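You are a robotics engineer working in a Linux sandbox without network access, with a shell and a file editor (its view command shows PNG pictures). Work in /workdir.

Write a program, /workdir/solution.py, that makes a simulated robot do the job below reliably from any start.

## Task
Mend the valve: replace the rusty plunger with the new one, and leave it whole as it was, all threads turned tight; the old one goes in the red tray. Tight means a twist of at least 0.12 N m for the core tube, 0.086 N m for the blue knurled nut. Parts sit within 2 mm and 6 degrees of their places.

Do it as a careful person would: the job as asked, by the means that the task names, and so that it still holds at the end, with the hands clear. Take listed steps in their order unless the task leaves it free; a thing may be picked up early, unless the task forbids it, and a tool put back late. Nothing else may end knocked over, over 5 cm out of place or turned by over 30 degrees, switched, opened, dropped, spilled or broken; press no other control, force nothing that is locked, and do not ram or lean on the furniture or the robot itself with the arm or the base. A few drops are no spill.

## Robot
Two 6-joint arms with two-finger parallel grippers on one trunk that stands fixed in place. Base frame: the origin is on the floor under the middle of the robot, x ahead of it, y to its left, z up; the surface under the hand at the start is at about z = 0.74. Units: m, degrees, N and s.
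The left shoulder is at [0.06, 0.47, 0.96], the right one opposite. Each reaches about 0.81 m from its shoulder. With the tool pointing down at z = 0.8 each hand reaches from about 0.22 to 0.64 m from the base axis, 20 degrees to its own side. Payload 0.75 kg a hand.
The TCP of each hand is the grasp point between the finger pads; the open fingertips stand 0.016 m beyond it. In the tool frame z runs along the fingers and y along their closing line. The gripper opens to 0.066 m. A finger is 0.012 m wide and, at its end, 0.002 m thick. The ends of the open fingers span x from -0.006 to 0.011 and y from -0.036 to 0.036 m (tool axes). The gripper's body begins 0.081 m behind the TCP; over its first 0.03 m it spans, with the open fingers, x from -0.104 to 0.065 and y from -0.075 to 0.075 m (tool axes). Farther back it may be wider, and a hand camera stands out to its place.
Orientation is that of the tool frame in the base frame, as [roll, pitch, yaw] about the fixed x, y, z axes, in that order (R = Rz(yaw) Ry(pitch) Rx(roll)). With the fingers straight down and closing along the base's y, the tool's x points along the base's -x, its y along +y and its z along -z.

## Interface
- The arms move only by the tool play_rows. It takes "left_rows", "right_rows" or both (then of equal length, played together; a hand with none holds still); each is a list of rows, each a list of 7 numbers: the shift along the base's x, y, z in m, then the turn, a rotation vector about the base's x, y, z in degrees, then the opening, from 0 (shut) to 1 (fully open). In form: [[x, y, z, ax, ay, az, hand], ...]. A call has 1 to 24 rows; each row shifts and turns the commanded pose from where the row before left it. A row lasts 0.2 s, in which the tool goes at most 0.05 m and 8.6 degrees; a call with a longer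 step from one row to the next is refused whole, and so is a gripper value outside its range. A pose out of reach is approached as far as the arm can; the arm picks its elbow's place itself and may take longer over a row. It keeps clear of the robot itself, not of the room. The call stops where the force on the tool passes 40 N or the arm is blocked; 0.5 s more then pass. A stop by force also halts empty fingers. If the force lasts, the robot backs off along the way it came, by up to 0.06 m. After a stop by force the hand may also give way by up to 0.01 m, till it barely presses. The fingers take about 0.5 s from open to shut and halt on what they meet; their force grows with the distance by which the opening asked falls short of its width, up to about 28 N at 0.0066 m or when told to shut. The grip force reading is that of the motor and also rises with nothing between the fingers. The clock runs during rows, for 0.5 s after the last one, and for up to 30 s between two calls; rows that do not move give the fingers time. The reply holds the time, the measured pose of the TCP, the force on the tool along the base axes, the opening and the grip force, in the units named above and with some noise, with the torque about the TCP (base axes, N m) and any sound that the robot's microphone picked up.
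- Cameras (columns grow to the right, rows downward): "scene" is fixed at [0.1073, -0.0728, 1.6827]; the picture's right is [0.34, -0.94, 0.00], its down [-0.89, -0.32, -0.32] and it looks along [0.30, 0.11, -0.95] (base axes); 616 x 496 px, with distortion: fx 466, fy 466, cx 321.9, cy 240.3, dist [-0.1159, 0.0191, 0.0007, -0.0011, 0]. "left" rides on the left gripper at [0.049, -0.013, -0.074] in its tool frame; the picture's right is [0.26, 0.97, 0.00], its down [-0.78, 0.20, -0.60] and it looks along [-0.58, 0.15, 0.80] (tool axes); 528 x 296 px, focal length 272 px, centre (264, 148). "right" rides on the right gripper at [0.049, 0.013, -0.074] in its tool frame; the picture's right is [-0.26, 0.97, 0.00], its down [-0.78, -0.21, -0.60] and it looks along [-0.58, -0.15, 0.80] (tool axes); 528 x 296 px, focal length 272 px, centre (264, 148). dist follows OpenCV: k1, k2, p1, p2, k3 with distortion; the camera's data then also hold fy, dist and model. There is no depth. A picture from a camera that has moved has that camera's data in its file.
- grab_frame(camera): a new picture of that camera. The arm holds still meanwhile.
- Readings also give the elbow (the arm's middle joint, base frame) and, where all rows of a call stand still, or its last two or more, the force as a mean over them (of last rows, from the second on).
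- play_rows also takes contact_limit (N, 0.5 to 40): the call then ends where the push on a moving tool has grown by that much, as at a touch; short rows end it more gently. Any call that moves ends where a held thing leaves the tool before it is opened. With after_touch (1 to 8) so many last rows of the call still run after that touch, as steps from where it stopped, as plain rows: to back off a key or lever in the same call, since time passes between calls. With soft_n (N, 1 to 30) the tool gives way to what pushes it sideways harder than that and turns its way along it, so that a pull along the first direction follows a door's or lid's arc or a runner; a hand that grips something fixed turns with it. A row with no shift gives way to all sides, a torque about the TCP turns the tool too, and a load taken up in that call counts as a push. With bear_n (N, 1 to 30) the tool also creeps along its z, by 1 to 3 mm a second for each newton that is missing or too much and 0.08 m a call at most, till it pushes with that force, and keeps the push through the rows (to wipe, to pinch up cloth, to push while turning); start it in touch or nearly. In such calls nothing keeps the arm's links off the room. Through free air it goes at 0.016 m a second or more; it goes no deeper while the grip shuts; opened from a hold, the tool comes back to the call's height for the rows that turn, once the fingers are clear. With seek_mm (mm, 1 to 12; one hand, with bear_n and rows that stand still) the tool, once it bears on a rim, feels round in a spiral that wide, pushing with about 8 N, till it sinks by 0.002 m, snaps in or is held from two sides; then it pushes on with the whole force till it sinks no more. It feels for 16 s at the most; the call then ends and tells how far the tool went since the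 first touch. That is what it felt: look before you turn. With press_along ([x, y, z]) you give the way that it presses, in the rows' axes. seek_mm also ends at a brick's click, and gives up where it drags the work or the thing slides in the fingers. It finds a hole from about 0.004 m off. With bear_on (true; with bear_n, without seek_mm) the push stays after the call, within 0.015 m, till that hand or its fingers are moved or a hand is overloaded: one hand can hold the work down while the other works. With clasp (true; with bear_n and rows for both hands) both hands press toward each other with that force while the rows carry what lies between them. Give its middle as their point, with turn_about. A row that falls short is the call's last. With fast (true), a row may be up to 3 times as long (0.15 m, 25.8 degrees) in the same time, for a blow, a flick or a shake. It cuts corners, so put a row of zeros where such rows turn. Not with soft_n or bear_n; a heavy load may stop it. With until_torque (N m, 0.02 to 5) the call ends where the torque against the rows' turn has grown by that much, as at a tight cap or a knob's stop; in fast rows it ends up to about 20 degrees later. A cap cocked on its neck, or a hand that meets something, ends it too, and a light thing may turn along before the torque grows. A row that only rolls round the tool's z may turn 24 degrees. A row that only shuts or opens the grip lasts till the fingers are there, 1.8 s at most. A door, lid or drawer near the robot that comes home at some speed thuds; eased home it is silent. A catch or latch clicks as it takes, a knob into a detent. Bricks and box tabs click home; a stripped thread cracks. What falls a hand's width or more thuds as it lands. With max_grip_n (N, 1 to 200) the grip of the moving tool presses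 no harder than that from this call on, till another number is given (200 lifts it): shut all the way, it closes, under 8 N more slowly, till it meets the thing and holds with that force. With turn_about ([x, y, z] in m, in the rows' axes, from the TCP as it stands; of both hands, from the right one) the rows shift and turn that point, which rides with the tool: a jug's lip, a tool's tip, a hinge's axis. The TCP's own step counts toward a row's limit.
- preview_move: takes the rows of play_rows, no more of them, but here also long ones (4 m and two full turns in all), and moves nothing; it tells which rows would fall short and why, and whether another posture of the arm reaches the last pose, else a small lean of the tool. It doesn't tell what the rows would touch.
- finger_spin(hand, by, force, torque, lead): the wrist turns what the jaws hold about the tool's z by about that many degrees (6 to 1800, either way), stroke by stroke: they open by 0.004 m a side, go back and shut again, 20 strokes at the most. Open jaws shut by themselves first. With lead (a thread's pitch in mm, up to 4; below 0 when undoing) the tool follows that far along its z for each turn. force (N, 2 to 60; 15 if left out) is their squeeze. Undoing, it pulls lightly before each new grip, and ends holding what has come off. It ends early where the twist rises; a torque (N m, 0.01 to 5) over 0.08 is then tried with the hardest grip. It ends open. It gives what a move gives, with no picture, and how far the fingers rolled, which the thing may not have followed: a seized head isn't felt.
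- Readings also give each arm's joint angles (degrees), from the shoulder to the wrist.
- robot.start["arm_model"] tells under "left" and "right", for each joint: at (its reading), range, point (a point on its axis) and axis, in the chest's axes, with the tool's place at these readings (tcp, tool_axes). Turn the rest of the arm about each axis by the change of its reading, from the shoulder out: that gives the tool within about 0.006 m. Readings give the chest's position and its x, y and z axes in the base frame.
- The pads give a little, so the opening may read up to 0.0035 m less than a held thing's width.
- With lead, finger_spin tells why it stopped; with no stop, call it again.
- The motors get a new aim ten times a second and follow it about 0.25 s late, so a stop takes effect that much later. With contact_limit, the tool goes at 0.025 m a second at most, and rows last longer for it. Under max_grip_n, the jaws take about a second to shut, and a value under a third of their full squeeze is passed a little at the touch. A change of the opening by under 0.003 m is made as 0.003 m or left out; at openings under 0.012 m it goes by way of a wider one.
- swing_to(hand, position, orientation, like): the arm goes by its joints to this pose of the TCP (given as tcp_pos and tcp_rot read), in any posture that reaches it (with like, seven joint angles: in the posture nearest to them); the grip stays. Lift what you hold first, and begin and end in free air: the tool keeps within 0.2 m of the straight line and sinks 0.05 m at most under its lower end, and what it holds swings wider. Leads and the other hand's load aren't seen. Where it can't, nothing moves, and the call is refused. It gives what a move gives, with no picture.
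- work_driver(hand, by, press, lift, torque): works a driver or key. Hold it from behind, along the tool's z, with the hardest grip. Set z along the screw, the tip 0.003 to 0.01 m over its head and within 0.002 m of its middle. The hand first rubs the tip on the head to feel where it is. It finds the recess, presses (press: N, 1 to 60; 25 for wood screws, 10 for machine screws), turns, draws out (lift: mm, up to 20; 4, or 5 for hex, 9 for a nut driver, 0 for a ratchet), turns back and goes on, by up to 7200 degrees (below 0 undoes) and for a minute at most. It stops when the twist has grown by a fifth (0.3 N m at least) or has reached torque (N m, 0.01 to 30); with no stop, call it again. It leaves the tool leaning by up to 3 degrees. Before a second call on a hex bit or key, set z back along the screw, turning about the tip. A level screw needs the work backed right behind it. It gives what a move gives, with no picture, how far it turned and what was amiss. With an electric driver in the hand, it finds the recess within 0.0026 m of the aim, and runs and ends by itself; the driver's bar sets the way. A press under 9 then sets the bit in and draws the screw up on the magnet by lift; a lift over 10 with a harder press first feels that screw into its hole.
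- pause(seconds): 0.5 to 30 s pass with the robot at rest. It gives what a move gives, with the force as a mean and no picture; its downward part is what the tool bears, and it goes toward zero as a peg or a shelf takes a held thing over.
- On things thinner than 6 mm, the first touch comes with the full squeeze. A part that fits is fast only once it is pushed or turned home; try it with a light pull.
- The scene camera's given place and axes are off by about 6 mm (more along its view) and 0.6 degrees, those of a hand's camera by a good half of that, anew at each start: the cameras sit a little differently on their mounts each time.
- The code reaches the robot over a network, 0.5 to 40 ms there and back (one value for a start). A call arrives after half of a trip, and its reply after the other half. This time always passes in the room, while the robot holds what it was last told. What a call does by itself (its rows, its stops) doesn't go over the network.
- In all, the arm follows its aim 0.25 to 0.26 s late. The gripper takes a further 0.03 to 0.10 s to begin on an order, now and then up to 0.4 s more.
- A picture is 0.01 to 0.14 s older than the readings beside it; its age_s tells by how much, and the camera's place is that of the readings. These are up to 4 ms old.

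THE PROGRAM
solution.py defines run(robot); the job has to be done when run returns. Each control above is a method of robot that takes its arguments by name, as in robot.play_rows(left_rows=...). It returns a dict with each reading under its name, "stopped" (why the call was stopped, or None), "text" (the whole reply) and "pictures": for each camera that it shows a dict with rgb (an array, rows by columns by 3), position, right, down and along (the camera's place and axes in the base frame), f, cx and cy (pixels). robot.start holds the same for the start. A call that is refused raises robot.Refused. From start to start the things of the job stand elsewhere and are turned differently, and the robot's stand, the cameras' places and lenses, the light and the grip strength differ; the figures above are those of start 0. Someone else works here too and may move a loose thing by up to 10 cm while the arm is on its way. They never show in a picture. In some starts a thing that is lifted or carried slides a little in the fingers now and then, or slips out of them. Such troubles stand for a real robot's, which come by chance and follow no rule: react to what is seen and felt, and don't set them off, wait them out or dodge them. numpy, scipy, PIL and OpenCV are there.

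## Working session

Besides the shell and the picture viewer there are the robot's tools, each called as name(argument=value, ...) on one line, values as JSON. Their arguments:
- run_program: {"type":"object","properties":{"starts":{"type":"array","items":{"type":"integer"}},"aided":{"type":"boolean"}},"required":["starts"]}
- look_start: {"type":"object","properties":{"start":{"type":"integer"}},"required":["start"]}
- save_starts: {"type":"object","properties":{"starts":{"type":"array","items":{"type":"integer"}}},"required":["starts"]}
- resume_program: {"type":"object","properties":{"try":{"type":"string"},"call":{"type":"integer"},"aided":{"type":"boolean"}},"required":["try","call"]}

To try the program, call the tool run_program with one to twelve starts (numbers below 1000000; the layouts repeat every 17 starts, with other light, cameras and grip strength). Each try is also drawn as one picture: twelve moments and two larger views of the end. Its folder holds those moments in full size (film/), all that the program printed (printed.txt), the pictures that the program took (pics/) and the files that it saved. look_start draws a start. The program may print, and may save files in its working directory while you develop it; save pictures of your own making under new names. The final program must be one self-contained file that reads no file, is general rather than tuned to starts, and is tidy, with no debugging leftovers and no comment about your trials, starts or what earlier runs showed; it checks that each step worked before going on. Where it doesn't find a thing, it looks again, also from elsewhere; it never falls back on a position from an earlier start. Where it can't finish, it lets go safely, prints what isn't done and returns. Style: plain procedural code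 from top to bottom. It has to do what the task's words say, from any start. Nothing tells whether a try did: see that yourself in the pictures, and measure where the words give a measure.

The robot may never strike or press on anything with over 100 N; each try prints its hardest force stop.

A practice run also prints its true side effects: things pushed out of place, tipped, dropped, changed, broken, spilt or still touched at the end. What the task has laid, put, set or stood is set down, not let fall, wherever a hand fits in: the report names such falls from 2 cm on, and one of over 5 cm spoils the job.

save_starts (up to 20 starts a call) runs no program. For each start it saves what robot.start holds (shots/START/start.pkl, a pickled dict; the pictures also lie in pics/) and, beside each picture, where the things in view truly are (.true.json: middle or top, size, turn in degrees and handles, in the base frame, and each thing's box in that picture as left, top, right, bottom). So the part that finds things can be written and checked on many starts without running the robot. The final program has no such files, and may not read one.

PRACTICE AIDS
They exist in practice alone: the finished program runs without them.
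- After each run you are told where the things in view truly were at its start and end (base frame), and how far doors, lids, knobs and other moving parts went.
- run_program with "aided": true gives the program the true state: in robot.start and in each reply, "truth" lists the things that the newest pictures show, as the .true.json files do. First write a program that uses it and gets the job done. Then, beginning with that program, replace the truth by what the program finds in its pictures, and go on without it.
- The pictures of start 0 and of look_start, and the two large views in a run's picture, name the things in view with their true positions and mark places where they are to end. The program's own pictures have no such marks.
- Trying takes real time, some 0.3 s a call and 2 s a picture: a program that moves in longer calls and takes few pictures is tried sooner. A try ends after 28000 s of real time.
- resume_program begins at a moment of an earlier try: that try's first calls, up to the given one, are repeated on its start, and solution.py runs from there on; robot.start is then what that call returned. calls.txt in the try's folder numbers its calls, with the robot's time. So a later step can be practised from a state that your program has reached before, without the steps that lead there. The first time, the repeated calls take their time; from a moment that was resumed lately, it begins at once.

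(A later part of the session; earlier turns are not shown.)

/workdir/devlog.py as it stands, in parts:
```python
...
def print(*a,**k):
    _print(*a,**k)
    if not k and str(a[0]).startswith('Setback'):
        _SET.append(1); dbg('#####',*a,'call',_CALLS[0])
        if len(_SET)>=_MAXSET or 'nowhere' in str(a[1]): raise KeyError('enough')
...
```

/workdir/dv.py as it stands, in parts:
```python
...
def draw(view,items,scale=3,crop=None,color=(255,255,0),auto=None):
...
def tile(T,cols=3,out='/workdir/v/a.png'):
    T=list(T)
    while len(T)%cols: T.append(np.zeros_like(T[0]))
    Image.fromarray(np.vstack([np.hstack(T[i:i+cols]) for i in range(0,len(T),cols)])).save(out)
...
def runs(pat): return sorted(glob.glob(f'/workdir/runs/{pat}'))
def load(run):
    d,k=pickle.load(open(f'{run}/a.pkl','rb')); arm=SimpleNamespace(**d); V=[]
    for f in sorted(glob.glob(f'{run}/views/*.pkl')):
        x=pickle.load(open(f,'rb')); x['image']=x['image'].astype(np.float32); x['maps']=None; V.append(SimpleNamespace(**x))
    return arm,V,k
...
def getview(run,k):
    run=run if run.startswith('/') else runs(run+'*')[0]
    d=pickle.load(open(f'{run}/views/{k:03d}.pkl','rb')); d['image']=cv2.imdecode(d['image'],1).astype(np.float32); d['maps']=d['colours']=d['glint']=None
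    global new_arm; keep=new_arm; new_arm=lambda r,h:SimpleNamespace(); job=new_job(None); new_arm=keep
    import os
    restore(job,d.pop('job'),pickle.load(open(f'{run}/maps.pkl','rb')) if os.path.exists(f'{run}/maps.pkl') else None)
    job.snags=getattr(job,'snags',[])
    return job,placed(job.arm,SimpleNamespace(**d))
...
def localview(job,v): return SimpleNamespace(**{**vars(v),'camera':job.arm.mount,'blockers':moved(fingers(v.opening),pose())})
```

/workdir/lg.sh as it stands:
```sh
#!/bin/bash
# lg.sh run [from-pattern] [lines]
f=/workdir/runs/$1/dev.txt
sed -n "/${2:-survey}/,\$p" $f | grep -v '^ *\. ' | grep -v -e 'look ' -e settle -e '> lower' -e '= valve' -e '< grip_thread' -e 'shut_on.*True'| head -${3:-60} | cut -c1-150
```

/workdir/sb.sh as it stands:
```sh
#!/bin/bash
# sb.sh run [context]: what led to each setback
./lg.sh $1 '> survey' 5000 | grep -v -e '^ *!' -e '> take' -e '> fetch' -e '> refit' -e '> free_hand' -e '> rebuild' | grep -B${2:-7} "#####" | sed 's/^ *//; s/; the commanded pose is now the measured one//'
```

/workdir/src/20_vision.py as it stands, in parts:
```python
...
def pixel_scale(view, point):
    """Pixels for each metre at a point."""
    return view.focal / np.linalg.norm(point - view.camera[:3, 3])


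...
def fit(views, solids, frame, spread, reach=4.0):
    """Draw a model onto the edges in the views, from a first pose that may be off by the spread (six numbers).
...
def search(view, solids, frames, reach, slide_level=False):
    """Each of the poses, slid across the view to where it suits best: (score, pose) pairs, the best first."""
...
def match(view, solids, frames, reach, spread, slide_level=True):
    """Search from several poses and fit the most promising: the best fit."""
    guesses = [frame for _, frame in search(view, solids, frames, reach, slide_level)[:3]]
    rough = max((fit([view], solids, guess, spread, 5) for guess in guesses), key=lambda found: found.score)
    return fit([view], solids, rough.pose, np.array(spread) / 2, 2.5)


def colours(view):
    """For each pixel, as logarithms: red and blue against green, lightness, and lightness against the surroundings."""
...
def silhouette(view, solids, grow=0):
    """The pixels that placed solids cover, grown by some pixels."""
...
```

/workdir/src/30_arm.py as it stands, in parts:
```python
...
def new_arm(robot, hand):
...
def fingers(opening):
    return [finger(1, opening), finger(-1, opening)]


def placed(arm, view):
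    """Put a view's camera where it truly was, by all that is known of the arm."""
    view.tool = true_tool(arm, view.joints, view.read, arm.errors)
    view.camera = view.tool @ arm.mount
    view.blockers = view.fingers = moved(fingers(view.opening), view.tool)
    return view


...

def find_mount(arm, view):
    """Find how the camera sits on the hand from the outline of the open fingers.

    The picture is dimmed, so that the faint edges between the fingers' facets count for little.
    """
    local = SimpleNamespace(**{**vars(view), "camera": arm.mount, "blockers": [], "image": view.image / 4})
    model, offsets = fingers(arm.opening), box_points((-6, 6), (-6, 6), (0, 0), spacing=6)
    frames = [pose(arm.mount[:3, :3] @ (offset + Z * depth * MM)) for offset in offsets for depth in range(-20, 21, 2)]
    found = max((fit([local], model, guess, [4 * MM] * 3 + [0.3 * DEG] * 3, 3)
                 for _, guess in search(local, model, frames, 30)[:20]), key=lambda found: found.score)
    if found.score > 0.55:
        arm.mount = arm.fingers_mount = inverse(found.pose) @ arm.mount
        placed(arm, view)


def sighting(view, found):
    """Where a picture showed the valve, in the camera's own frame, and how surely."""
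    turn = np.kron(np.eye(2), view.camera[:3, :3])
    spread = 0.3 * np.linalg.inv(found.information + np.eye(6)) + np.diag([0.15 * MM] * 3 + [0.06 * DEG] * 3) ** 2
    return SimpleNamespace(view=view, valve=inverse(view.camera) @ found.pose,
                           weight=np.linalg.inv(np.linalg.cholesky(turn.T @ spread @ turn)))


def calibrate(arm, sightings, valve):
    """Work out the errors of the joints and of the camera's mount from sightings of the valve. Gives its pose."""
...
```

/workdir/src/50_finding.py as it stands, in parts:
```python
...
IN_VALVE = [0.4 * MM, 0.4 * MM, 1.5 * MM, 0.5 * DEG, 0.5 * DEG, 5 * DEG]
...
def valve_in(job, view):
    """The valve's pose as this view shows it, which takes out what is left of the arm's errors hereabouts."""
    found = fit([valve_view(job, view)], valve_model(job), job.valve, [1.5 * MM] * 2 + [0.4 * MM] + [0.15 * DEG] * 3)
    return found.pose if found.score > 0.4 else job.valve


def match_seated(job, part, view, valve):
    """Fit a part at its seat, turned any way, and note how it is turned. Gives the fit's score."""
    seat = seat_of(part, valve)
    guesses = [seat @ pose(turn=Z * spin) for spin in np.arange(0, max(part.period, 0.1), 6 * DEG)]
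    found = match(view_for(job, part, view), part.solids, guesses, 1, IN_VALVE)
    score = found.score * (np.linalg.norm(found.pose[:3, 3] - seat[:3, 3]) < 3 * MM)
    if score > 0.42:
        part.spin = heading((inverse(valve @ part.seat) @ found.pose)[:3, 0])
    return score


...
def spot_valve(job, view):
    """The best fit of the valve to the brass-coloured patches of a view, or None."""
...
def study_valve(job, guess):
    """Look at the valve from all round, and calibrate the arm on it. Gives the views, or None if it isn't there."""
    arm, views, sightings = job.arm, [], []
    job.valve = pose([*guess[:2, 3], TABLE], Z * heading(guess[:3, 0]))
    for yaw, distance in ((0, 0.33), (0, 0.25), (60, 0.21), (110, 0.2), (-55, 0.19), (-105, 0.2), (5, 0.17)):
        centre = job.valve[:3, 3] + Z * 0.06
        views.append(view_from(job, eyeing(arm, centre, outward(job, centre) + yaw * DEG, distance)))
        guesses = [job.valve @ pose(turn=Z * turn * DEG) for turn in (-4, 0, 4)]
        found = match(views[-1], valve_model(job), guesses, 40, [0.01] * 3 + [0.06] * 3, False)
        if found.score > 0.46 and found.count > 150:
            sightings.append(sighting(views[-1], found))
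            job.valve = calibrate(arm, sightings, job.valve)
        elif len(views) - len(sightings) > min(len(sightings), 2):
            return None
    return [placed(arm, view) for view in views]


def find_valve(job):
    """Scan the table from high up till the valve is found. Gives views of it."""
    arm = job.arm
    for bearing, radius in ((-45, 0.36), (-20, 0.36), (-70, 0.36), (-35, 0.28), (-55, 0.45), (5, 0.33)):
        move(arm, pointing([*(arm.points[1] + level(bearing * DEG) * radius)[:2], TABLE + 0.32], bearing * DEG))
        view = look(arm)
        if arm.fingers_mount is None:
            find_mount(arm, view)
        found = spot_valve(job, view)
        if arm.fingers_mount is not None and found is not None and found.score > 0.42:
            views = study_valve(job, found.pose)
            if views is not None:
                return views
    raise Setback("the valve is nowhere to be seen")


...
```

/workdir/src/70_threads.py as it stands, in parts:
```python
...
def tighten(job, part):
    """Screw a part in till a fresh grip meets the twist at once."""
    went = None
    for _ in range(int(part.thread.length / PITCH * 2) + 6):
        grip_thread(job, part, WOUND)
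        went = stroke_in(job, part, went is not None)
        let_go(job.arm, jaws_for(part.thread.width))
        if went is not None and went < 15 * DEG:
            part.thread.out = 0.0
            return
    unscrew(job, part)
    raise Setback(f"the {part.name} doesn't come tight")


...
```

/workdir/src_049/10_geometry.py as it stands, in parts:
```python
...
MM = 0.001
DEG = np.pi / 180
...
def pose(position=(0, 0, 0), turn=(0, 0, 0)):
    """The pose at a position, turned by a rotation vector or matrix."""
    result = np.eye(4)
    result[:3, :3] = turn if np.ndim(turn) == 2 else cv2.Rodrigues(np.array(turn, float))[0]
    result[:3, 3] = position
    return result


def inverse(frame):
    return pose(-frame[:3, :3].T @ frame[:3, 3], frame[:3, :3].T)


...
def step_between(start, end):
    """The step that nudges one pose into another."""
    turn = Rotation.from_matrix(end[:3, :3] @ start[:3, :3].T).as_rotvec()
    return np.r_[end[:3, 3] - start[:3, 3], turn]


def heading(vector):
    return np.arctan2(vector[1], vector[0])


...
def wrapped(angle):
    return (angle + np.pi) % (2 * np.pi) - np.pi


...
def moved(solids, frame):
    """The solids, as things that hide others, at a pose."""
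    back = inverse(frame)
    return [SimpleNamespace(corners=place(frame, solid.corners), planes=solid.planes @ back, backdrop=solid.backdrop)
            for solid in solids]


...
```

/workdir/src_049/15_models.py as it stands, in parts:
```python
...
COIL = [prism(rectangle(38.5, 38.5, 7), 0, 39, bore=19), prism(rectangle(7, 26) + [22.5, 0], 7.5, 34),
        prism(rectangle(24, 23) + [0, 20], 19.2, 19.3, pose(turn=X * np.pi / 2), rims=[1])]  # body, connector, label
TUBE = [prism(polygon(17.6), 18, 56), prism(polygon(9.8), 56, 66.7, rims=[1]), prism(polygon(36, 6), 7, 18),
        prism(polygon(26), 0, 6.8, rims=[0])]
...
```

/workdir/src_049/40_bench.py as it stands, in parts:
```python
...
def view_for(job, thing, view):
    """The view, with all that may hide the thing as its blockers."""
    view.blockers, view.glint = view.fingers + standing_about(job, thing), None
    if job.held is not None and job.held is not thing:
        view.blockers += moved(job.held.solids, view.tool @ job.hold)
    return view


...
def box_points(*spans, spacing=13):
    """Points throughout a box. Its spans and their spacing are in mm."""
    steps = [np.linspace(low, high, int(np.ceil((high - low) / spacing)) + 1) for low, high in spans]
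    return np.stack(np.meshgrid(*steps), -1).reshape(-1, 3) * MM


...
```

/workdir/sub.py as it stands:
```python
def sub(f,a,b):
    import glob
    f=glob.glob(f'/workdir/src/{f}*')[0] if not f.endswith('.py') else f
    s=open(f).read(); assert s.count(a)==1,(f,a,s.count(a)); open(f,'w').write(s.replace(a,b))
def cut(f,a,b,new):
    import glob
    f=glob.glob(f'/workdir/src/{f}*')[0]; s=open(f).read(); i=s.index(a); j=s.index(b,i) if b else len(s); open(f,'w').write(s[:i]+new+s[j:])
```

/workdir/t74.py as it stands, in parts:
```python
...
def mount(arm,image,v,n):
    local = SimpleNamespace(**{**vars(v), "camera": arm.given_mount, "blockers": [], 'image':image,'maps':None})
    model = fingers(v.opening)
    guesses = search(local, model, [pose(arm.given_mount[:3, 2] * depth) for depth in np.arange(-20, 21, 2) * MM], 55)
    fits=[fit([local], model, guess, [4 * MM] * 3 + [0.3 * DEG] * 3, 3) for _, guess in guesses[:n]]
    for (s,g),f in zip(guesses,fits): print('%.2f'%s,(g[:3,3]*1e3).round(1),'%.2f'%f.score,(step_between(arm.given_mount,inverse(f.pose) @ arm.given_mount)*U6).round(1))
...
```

```bash
cd /workdir && python - <<'E'
from sub import *
cut('30','def find_mount','def sighting','''def find_mount(arm, views):
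    """Find how the camera sits on the hand from the outline of the open fingers, which is the same in all views.

    Their mean is dimmed, so that the faint edges between the fingers' facets count for little.
    """
    local = SimpleNamespace(**{**vars(views[0]), "camera": arm.mount, "blockers": [], "maps": None,
                               "image": np.mean([view.image for view in views], axis=0) / 4})
    model, offsets = fingers(arm.opening), box_points((-6, 6), (-6, 6), (0, 0), spacing=6)
    frames = [pose(arm.mount[:3, :3] @ (offset + Z * depth * MM)) for offset in offsets for depth in range(-20, 21, 2)]
    found = max((fit([local], model, guess, [4 * MM] * 3 + [0.3 * DEG] * 3, 3)
                 for _, guess in search(local, model, frames, 30)[:20]), key=lambda found: found.score)
    if found.score > 0.55:
        arm.mount = arm.fingers_mount = inverse(found.pose) @ arm.mount


''')
sub('30','''    local = SimpleNamespace(**{**vars(views[0]), "camera": arm.mount, "blockers": [], "maps": None,''','''    given = arm.given_mount
    local = SimpleNamespace(**{**vars(views[0]), "camera": given, "blockers": [], "maps": None,''')
sub('30','frames = [pose(arm.mount[:3, :3] @ (offset','frames = [pose(given[:3, :3] @ (offset')
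sub('30','arm.mount = arm.fingers_mount = inverse(found.pose) @ arm.mount','arm.mount = arm.fingers_mount = inverse(found.pose) @ given')
sub('50','''        if arm.fingers_mount is None:
            find_mount(arm, view)
        found = spot_valve(job, view)
''','''        if arm.fingers_mount is None:
            find_mount(arm, [view])
        found = spot_valve(job, placed(arm, view))
''')
sub('50','''            return None
    return [placed(arm, view) for view in views]
''','''            return None
    find_mount(arm, views)
    job.valve = calibrate(arm, sightings, job.valve)
    return [placed(arm, view) for view in views]
''')
sub('70','went < 15 * DEG','went < 32 * DEG')
E
cat > t76.py <<'E'
from dv import *
import dv,os,time
seen={}
for r in runs('0[3-5]*_start*'):
    if os.path.exists(r+'/views/007.pkl'): seen[int(r.split('start')[-1])]=r
_f=dv.fit; S=[]
def f(*a,**k):
    r=_f(*a,**k); S.append(r); return r
dv.fit=f; R=[]
def test(arm,views):
    S.clear(); find_mount(arm,views); best=max(S,key=lambda x:x.score)
    return best.score,max([x.score for x in S if np.linalg.norm(x.pose[:3,3]-best.pose[:3,3])>1.5*MM],default=0), sum(np.linalg.norm(x.pose[:3,3]-best.pose[:3,3])<.5*MM for x in S)
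for s,r in sorted(seen.items()):
    try: job,v=getview(r,1); old=job.arm.fingers_mount
    except Exception: continue
    a=test(job.arm,[getview(r,k)[1] for k in range(1,8)]); R.append((s,*a,np.linalg.norm(step_between(old,job.arm.mount)[:3])*1e3))
R=np.array(R); print(len(R),R.min(0),(R[:,1]-R[:,2]).min()); print(R[R[:,4]>0.7]); print(seen[57])
T=[];R=[]
for s in range(200,220):
    st=pickle.load(open(f'shots/{s}/start.pkl','rb')); arm=new_arm(SimpleNamespace(start=st),'left'); p=st['pictures']['left']
    v=SimpleNamespace(image=p["rgb"].astype(np.float32), focal=p["f"], maps=None, centre=np.array([p["cx"], p["cy"]]) - 0.5)
    R.append((s,*test(arm,[v]))); v.camera=arm.mount; v.blockers=[]
    T.append(draw(v,[(fingers(.066),pose())],scale=1,color=(255,0,255)))
print(np.array(R)); tile(T,4)
E
python t76.py; ls -d runs/*start57; cat runs/*start57/printed.txt
```

```text
82 [ 0.    0.73  0.   10.    0.01] 0.15791549833430374
[[ 57.     0.81   0.59  13.     7.55]
 [104.     0.82   0.64  10.     6.88]]
/workdir/runs/046_start57
runs/046_start57
Setback: stopped in row 1 (left hand): the force on the tool passed its limit at 40 N (the readings are from after the stop); the commanded pose is now the measured one
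Setback: stopped in row 1 (left hand): the force on the tool passed its limit at 40 N (the readings are from after the stop); the commanded pose is now the measured one
Setback: stopped in row 3 (left hand): the force on the tool passed its limit at 40 N (the readings are from after the stop); the commanded pose is now the measured one
Setback: stopped in row 2 (left hand): the force on the tool passed its limit at 43 N (the readings are from after the stop); the commanded pose is now the measured one
Setback: stopped in row 2 (left hand): the force on the tool passed its limit at 46 N (the readings are from after the stop); the commanded pose is now the measured one
Setback: stopped in row 2 (left hand): the force on the tool passed its limit at 42 N (the readings are from after the stop); the commanded pose is now the measured one
Setback: stopped in row 2 (left hand): the force on the tool passed its limit at 44 N (the readings are from after the stop); the commanded pose is now the measured one
Setback: the fingers didn't get a proper grip on the nut
Setback: the fingers didn't get a proper grip on the nut
Setback: the fingers didn't get a proper grip on the nut
Not done: take the valve apart; put the rusty plunger in the tray; rebuild the valve with the new plungerTraceback (most recent call last):
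  File "/workdir/t76.py", line 22, in <module>
    R.append((s,*test(arm,[v]))); v.camera=arm.mount; v.blockers=[]
                 ~~~~^^^^^^^^^
  File "/workdir/t76.py", line 11, in test
    S.clear(); find_mount(arm,views); best=max(S,key=lambda x:x.score)
               ~~~~~~~~~~^^^^^^^^^^^
  File "lib", line 726, in find_mount
  File "lib", line 356, in search
  File "lib", line 344, in shift_scores
AttributeError: 'types.SimpleNamespace' object has no attribute 'glint'
```

View /workdir/v/a.png

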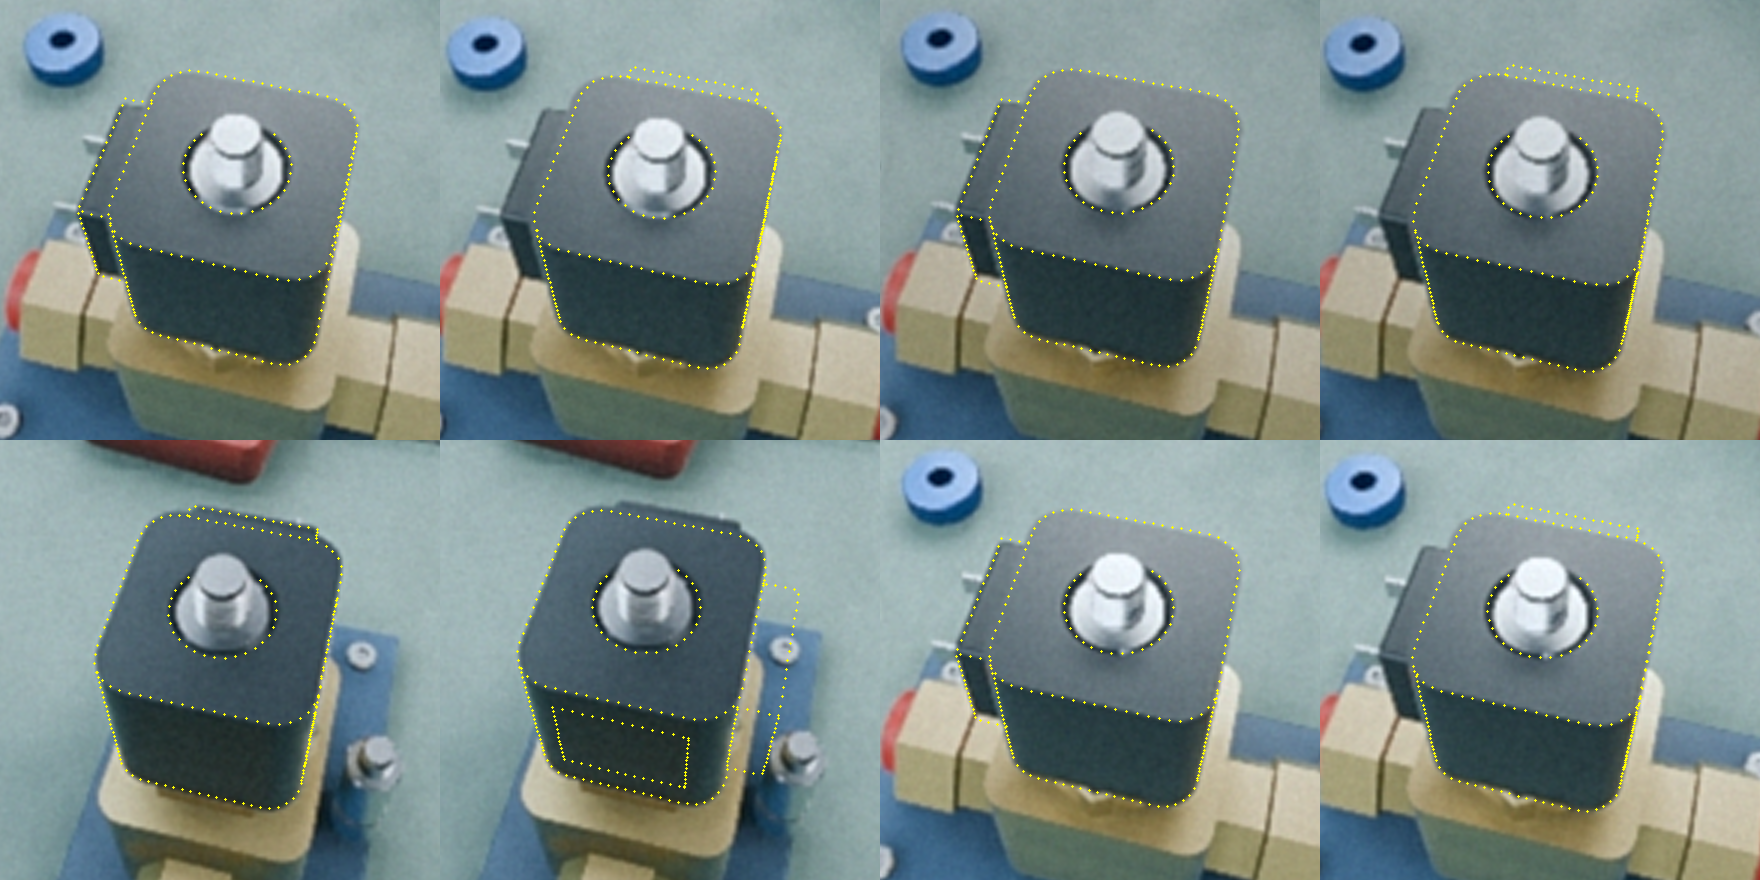

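```bash
cd /workdir && sed -i 's/maps=None, centre/maps=None, glint=None, centre/; s/^for s,r in sorted(seen.items()):/for s,r in sorted(seen.items())[:1]:/' t76.py && python t76.py
```

```text
1 [ 0.    0.79  0.58 16.    0.04] 0.217063232202252
[]
/workdir/runs/046_start57
[[200.     0.82   0.59  14.  ]
 [201.     0.76   0.51  15.  ]
 [202.     0.83   0.65  14.  ]
 [203.     0.72   0.57  12.  ]
 [204.     0.76   0.55  15.  ]
 [205.     0.69   0.47  15.  ]
 [206.     0.8    0.57  14.  ]
 [207.     0.78   0.61  14.  ]
 [208.     0.78   0.58  14.  ]
 [209.     0.77   0.56  13.  ]
 [210.     0.83   0.6   14.  ]
 [211.     0.81   0.59  13.  ]
 [212.     0.78   0.59  13.  ]
 [213.     0.77   0.53  13.  ]
 [214.     0.83   0.63  15.  ]
 [215.     0.78   0.52  13.  ]
 [216.     0.68   0.45  15.  ]
 [217.     0.82   0.62  15.  ]
 [218.     0.7    0.45  14.  ]
 [219.     0.75   0.49  16.  ]]
```

View /workdir/v/a.png

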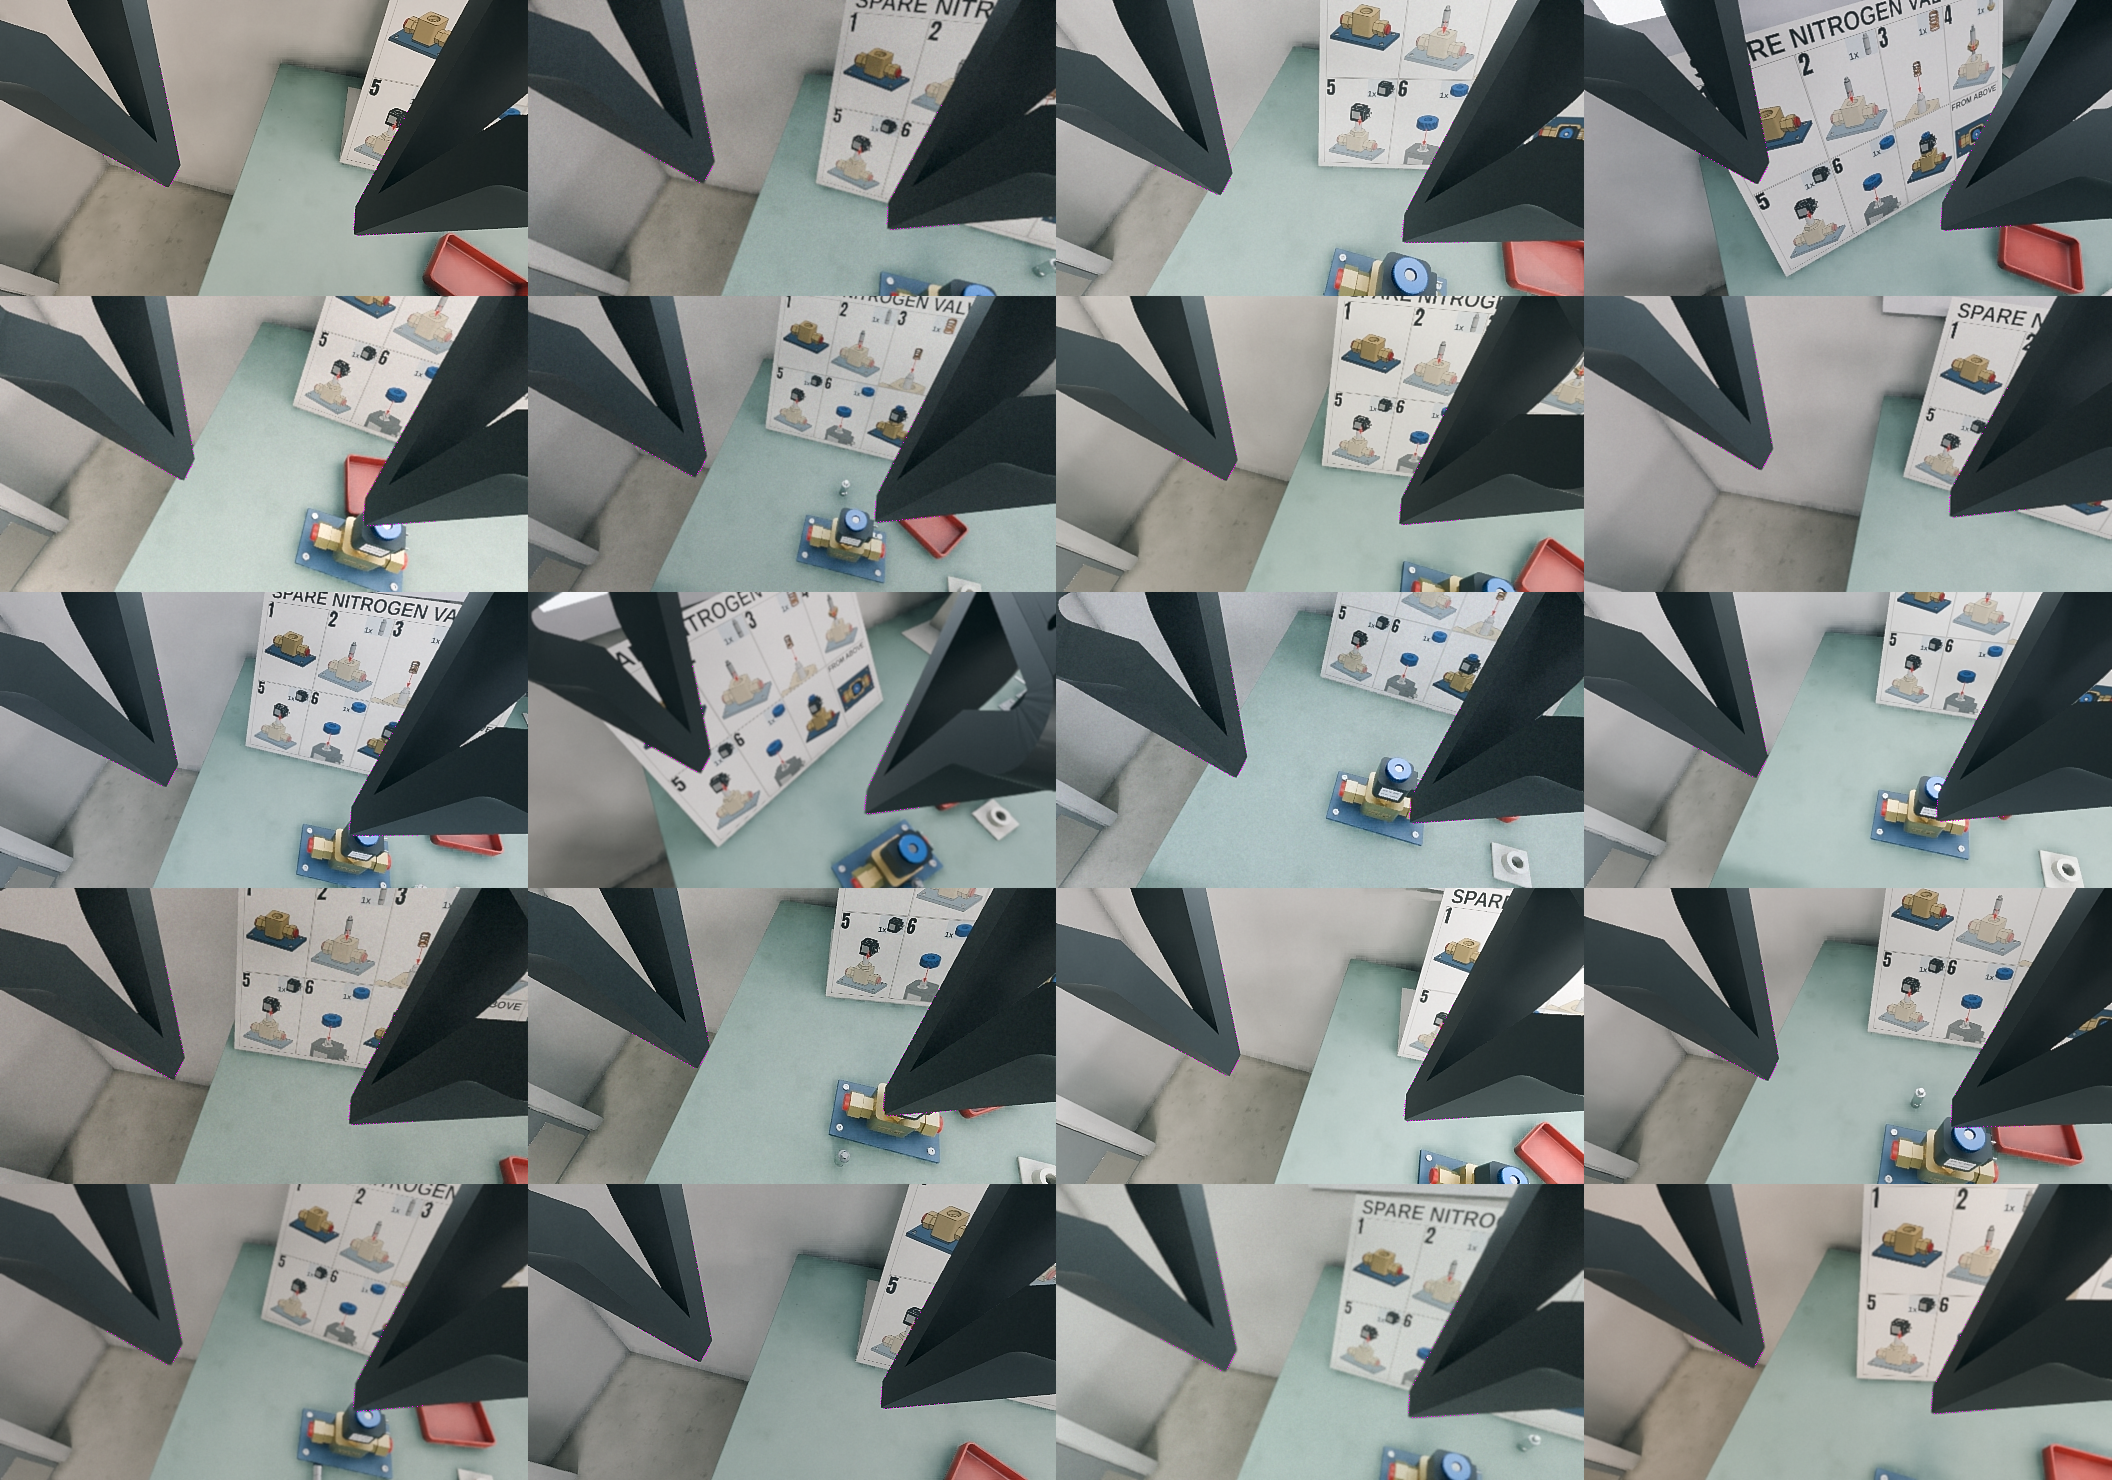

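```bash
cd /workdir && cat > t77.py <<'E'
from dv import *
import os,re
R=[]
for r in runs('04[5-9]_start*')+runs('051*'):
    if not os.path.exists(r+'/dev.txt'): continue
    L=open(r+'/dev.txt').read().split('\n'); ks=[]; on=False
    for l in L:
        if '> in_valve coil' in l: on=True
        elif '< in_valve' in l: on=False
        elif on and 'look ' in l: ks.append(int(l.split()[1]))
    for k in ks[:5]:
        try: job,v=getview(r,k)
        except Exception: continue
        if not job.coil.seated or not hasattr(job,'table_colour'): continue
        valve=valve_in(job,v); seat=valve@job.coil.seat
        t=v.truth.get('black coil'); 
        if t and abs(wrapped(t['yaw']*DEG-heading(seat[:3,0])))>20*DEG: continue
        f=match(view_for(job,job.coil,v),COIL,[seat@pose(turn=Z*s*DEG) for s in(-12,-6,0,6,12)],1,IN_VALVE)
        red,blue,light=np.moveaxis(colours(v)[...,:3]-job.table_colour,2,0)
        dark=np.where((light<-0.4)&(abs(red)<.3)&(blue<0.3),1,-1)*~silhouette(v,v.fingers+moved(COIL[:1],f.pose),1)
        S=[];Ev=[]
        for q in range(4):
            p=f.pose@pose(turn=Z*q*np.pi/2); S.append(fit([v],COIL,p,np.array(IN_VALVE)/2,2.5).score)
            Ev.append(dark[silhouette(v,moved(COIL[1:2],p))].sum()/(pixel_scale(v,p[:3,3])*MM)**2)
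        R.append((r[-12:],k,np.array(S),np.array(Ev)))
pickle.dump(R,open('t77.pkl','wb'))
print(len(R))
for w in (0,.0003,.0005,.001,.002,.004):
    m=np.array([(S+w*E)[0]-(S+w*E)[1:].max() for _,_,S,E in R]); print(w,np.sort(m)[:8],np.median(m))
for r,k,S,E in sorted(R,key=lambda x:(x[2]+.001*x[3])[0]-(x[2]+.001*x[3])[1:].max())[:10]: print(r,k,S,E.round())
E
time python t77.py
```

```text
194
0 [0.02 0.03 0.04 0.07 0.08 0.08 0.09 0.09] 0.12860117573152074
0.0003 [0.03 0.06 0.07 0.07 0.09 0.09 0.1  0.1 ] 0.15558574596329458
0.0005 [0.03 0.05 0.08 0.08 0.09 0.09 0.1  0.1 ] 0.1754296659203729
0.001 [0.03 0.03 0.05 0.06 0.07 0.09 0.09 0.09] 0.20977626488000325
0.002 [-0.02 -0.02  0.02  0.04  0.04  0.07  0.07  0.07] 0.2473758465792865
0.004 [-0.17 -0.1  -0.06 -0.02  0.01  0.02  0.02  0.03] 0.34099757417792037
/048_start80 26 [0.67 0.6  0.53 0.51] [ -86.  -42. -316.  -39.]
051_start107 101 [0.66 0.49 0.45 0.63] [ -44. -106. -302.  -52.]
/048_start80 73 [0.66 0.55 0.47 0.53] [ -86.  -43. -299.  -11.]
/048_start80 74 [0.67 0.56 0.49 0.54] [ -85.  -44. -318.  -39.]
/048_start80 87 [0.71 0.62 0.5  0.53] [ -79.  -51. -327.  -35.]
/045_start37 67 [0.65 0.55 0.46 0.47] [ -77.  -57. -272. -160.]
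/046_start52 26 [0.67 0.56 0.46 0.44] [ -79.  -60. -256. -161.]
/046_start61 31 [0.64 0.54 0.46 0.45] [ -62.  -55. -267. -103.]
/048_start69 66 [0.73 0.61 0.53 0.49] [ -86.  -63. -261. -125.]
/048_start71 76 [0.63 0.53 0.48 0.47] [ -68.  -57. -266. -114.]
real	1m10.358s
user	1m8.642s
sys	0m1.526s
```

```bash
cd /workdir && python - <<'E'
from sub import *
sub('50','''    found = match(view_for(job, part, view), part.solids, guesses, 1, IN_VALVE)
''','''    found = match(view_for(job, part, view), part.solids, guesses, 1, IN_VALVE)
    if part is job.coil:  # its four sides look much alike, so a quarter turn has to show plainly
        unturned = match(view, COIL, guesses[:7] + guesses[-7:], 1, IN_VALVE)
        found = unturned if unturned.score > found.score - 0.07 else found
''')
E
cat runs/051_start111/printed.txt | cut -c1-100; ./sb.sh 051_start111 12 | head -70
```

```text
Setback: induced drop of core tube in park/put_down
Setback: the core tube met something on its way down
Setback: the core tube met something on its way down
Setback: the core tube met something on its way down
Setback: the core tube met something on its way down
Setback: the core tube met something on its way down
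Setback: the core tube met something on its way down
Setback: the core tube met something on its way down
Setback: the core tube met something on its way down
Setback: induced drop of spring in park/is_clear
= match fit 0.72 m0.00 n289 <[411.2  -4.7 796.2] z[  1   0 100] y-165>
> grip_thread core tube -2.793 call 334
= match fit 0.76 m0.00 n290 <[411.2  -5.2 797.7] z[  1   0 100] y-105>
= comes_off  -> False
> grip_thread core tube -2.793 call 355
= match fit 0.76 m0.00 n280 <[411.3  -4.9 798.9] z[  1   0 100] y-46>
= comes_off  -> True
> draw_up <[411.8  -4.8 827.8] z[   1   -1 -100] y-75> 0.045 call 372
> park  call 388
= hold core tube True <[ 0.7 -0.2 25.2] z[   0    1 -100] y30> chg [ 2.   0.2  0.1 -0.3  0.7  0. ]
= is_clear <[486.2 125.1 738.7] z[  0   0 100] y105> -> True
> put_down <[486.2 125.1 738.7] z[  0   0 100] y105> call 392
##### Setback: induced drop of core tube in park/put_down call 396
--
= hold core tube True <[-5.4  0.3 14.5] z[   5    1 -100] y30> chg [-2.9  0.1 -5.6  0.2 -1.6  0. ]
= is_clear <[276.2 -29.9 738.7] z[  0   0 100] y120> -> False
= hold core tube True <[-5.6  0.2 14. ] z[   6    1 -100] y30> chg [-0.2 -0.1 -0.5  0.1 -0.5  0. ]
= is_clear <[471.2 175.1 738.7] z[  0   0 100] y120> -> False
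= hold core tube True <[-5.4  0.  13.2] z[   7    1 -100] y30> chg [ 0.2 -0.2 -0.8  0.  -0.3  0. ]
= is_clear <[356.2 175.1 738.7] z[  0   0 100] y105> -> False
= hold core tube True <[-5.5 -0.5 12.6] z[   8    1 -100] y30> chg [-0.1 -0.6 -0.6  0.1 -0.9 -0. ]
= is_clear <[521.2 170.1 738.7] z[  0   0 100] y120> -> False
= hold core tube True <[-6.1 -0.4 13.1] z[  10    1 -100] y30> chg [-0.6  0.1  0.5 -0.1 -0.9 -0. ]
= is_clear <[271.2  20.1 738.7] z[  0   0 100] y150> -> False
> put_down <[486.2 125.1 738.7] z[  0   0 100] y105> call 416
< lower 0.06801
##### Setback: the core tube met something on its way down call 419
--
= hold core tube False <[-6.1 -0.4 13.1] z[  10    1 -100] y30> chg [ 0.  0.  0. -0. -0. -0.]
= is_clear <[486.2 125.1 738.7] z[  0   0 100] y135> -> False
= hold core tube False <[-6.1 -0.4 13.1] z[  10    1 -100] y30> chg [ 0.  0.  0. -0. -0. -0.]
= is_clear <[471.2 175.1 738.7] z[  0   0 100] y120> -> False
= hold core tube False <[-6.1 -0.4 13.1] z[  10    1 -100] y30> chg [ 0.  0.  0. -0. -0. -0.]
= is_clear <[356.2 175.1 738.7] z[  0   0 100] y105> -> False
= hold core tube False <[-6.1 -0.4 13.1] z[  10    1 -100] y30> chg [ 0.  0.  0. -0. -0. -0.]
= is_clear <[521.2 170.1 738.7] z[  0   0 100] y120> -> False
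= hold core tube True <[-10.5  -0.7  28.3] z[   7    1 -100] y30> chg [-4.4 -0.2 15.2 -0.2  1.5 -0. ]
= is_clear <[271.2  20.1 738.7] z[  0   0 100] y120> -> False
> put_down <[276.2 -29.9 738.7] z[  0   0 100] y105> call 440
< lower 0.05304
##### Setback: the core tube met something on its way down call 446
--
= hold core tube True <[-13.   -0.2  27.1] z[   8    1 -100] y30> chg [-0.7 -0.   0.   0.  -0.3 -0. ]
= is_clear <[471.2 175.1 738.7] z[  0   0 100] y120> -> False
= hold core tube True <[-13.7   0.1  30.1] z[   8    1 -100] y30> chg [-0.7  0.3  3.   0.1 -0.   0. ]
= is_clear <[356.2 175.1 738.7] z[  0   0 100] y105> -> False
= hold core tube True <[-16.5   0.5  36.1] z[ 10   2 -99] y30> chg [-2.9  0.5  5.9  0.3 -0.8  0. ]
= is_clear <[276.2 -29.9 738.7] z[  0   0 100] y135> -> False
= hold core tube True <[-18.2   0.1  37.8] z[ 13   2 -99] y30> chg [-1.7 -0.5  1.7  0.2 -1.8  0. ]
= is_clear <[521.2 170.1 738.7] z[  0   0 100] y120> -> False
= hold core tube True <[-18.4  -0.2  37.4] z[ 14   2 -99] y30> chg [-0.2 -0.3 -0.4  0.  -0.7  0. ]
= is_clear <[271.2  20.1 738.7] z[  0   0 100] y165> -> False
> put_down <[486.2 125.1 738.7] z[  0   0 100] y105> call 468
< lower 0.04153
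##### Setback: the core tube met something on its way down call 473
--
= hold core tube True <[-19.1  -0.2  37.3] z[ 16   2 -99] y30> chg [-0.4 -0.   0.1  0.  -0.9  0. ]
= is_clear <[486.2 125.1 738.7] z[  0   0 100] y135> -> False
= hold core tube True <[-19.2  -0.4  36.8] z[ 16   2 -99] y30> chg [-0.2 -0.2 -0.6  0.1 -0.3  0. ]
= is_clear <[471.2 175.1 738.7] z[  0   0 100] y120> -> False
= hold core tube True <[-20.9  -0.4  39.9] z[ 18   2 -98] y30> chg [-1.7  0.1  3.1  0.1 -1.1  0. ]
= is_clear <[356.2 175.1 738.7] z[  0   0 100] y105> -> False
= hold core tube True <[-20.5  -0.5  39. ] z[ 18   2 -98] y30> chg [ 0.3 -0.1 -0.8 -0.  -0.   0. ]
= is_clear <[521.2 170.1 738.7] z[  0   0 100] y120> -> False
= hold core tube True <[-20.   -0.4  38.8] z[ 18   2 -98] y30> chg [ 0.5  0.1 -0.3 -0.   0.5  0. ]
= is_clear <[271.2  20.1 738.7] z[  0   0 100] y150> -> False
> put_down <[276.2 -29.9 738.7] z[  0   0 100] y120> call 495
< lower 0.03937
##### Setback: the core tube met something on its way down call 500
--
```

```bash
cd /workdir && awk '/induced drop of core tube in park\/put_down call/{f=1} f' runs/051_start111/dev.txt | head -22 | cut -c1-150; cat > t72.py <<'E'
from dv import *
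import re
L=open('runs/051_start111/dev.txt').read().split('##### Setback: induced')[1]
ks=[int(x) for x in re.findall(r'look (\d+)',L)]; print(ks[:20])
T=[]
for k in [ks[0]-1,ks[0],ks[2],ks[6],ks[14],ks[25]]:
    job,v=getview('051_start111',k); job2,_=getview('051_start111',k+1)
    T.append(draw(localview(job,v),[(TUBE,job2.hold)],scale=1.3)); print(k,v.opening,v.truth.get('core tube'))
tile(T,3)
E
python t72.py
```

```text
##### Setback: induced drop of core tube in park/put_down call 396
> free_hand  call 396
  .  644.0 [485.3 125.4 818. ] tilt [0.2 0.1] q6 -5 F [1.5, -2.3, 3.2] Tz 0.06 op 0.0084 33.6  
  .  646.4 [486.  124.6 876.4] tilt [-0.   0.2] q6 -6 F [1.1, -1.2, -5.2] Tz 0.04 op 0.0084 33.0  
  > park  call 398
      .  648.6 [488.2 124.3 882.3] tilt [0.5 0.2] q6 -5 F [-2.0, 0.6, -4.6] Tz 0.05 op 0.0084 33.1  
      .  649.6 [487.4 125.  878.4] tilt [0.5 0.2] q6 -5 F [7.5, -5.9, -1.6] Tz 0.12 op 0.0084 32.4  
      look 35 call 401
      = hold core tube True <[-2.5  0.2 20.1] z[   2    1 -100] y30> chg [-3.2  0.4 -5.1  0.1 -1.4  0. ]
    = is_clear <[486.2 125.1 738.7] z[  0   0 100] y105> -> False
      .  653.0 [272.1 -29.3 878.3] tilt [-0.4  1. ] q6 37 F [-3.4, 8.4, -1.9] Tz -0.04 op 0.0084 32.8  
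      .  654.0 [274.8 -31.2 875. ] tilt [-0.9  0.8] q6 38 F [-3.1, 5.4, -0.9] Tz 0.01 op 0.0084 33.1  
      look 36 call 404
      = hold core tube True <[-5.4  0.3 14.5] z[   5    1 -100] y30> chg [-2.9  0.1 -5.6  0.2 -1.6  0. ]
    = is_clear <[276.2 -29.9 738.7] z[  0   0 100] y120> -> False
      .  657.2 [470.7 178.2 871.7] tilt [-2.1  1.9] q6 7 F [-5.3, 3.7, -1.8] Tz 0.02 op 0.0084 32.7  
      .  658.1 [469.9 177.4 868.1] tilt [-1.8  1.8] q6 7 F [4.7, -2.6, -1.7] Tz 0.03 op 0.0084 32.6  
      look 37 call 407
      = hold core tube True <[-5.6  0.2 14. ] z[   6    1 -100] y30> chg [-0.2 -0.1 -0.5  0.1 -0.5  0. ]
    = is_clear <[471.2 175.1 738.7] z[  0   0 100] y120> -> False
      .  660.0 [353.5 177.9 870.3] tilt [-2.1  2.9] q6 1 F [5.1, -4.3, -3.7] Tz 0.1 op 0.0084 33.0  
      .  661.1 [352.7 178.  868.6] tilt [-1.5  2.8] q6 1 F [5.1, -3.9, -2.3] Tz -0.04 op 0.0084 33.2  
[35, 36, 37, 38, 39, 40, 41, 42, 43, 44, 45, 46, 47, 48, 49, 50, 51, 52, 53, 54]
34 0.0354 {'name': 'core tube', 'centre': [0.495, 0.142, 0.885], 'size': [0.036, 0.042, 0.067], 'yaw': -133.0, 'tilt': 1, 'foot_top_z': [0.851, 0.919]}
35 0.0084 {'name': 'core tube', 'centre': [0.5, 0.135, 0.834], 'size': [0.036, 0.042, 0.067], 'yaw': -134.0, 'tilt': 1, 'foot_top_z': [0.8, 0.868]}
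37 0.0084 {'name': 'core tube', 'centre': [0.48, 0.189, 0.823], 'size': [0.036, 0.042, 0.067], 'yaw': -119.0, 'tilt': 2, 'foot_top_z': [0.789, 0.858]}
41 0.0087 {'name': 'core tube', 'centre': [0.284, -0.015, 0.831], 'size': [0.036, 0.042, 0.067], 'yaw': -130.0, 'tilt': 11, 'foot_top_z': [0.793, 0.868]}
49 0.0087 {'name': 'core tube', 'centre': [0.355, 0.196, 0.845], 'size': [0.036, 0.042, 0.067], 'yaw': -124.0, 'tilt': 15, 'foot_top_z': [0.807, 0.884]}
60 0.0087 {'name': 'core tube', 'centre': [0.459, 0.201, 0.855], 'size': [0.036, 0.042, 0.067], 'yaw': -105.0, 'tilt': 24, 'foot_top_z': [0.814, 0.897]}
```

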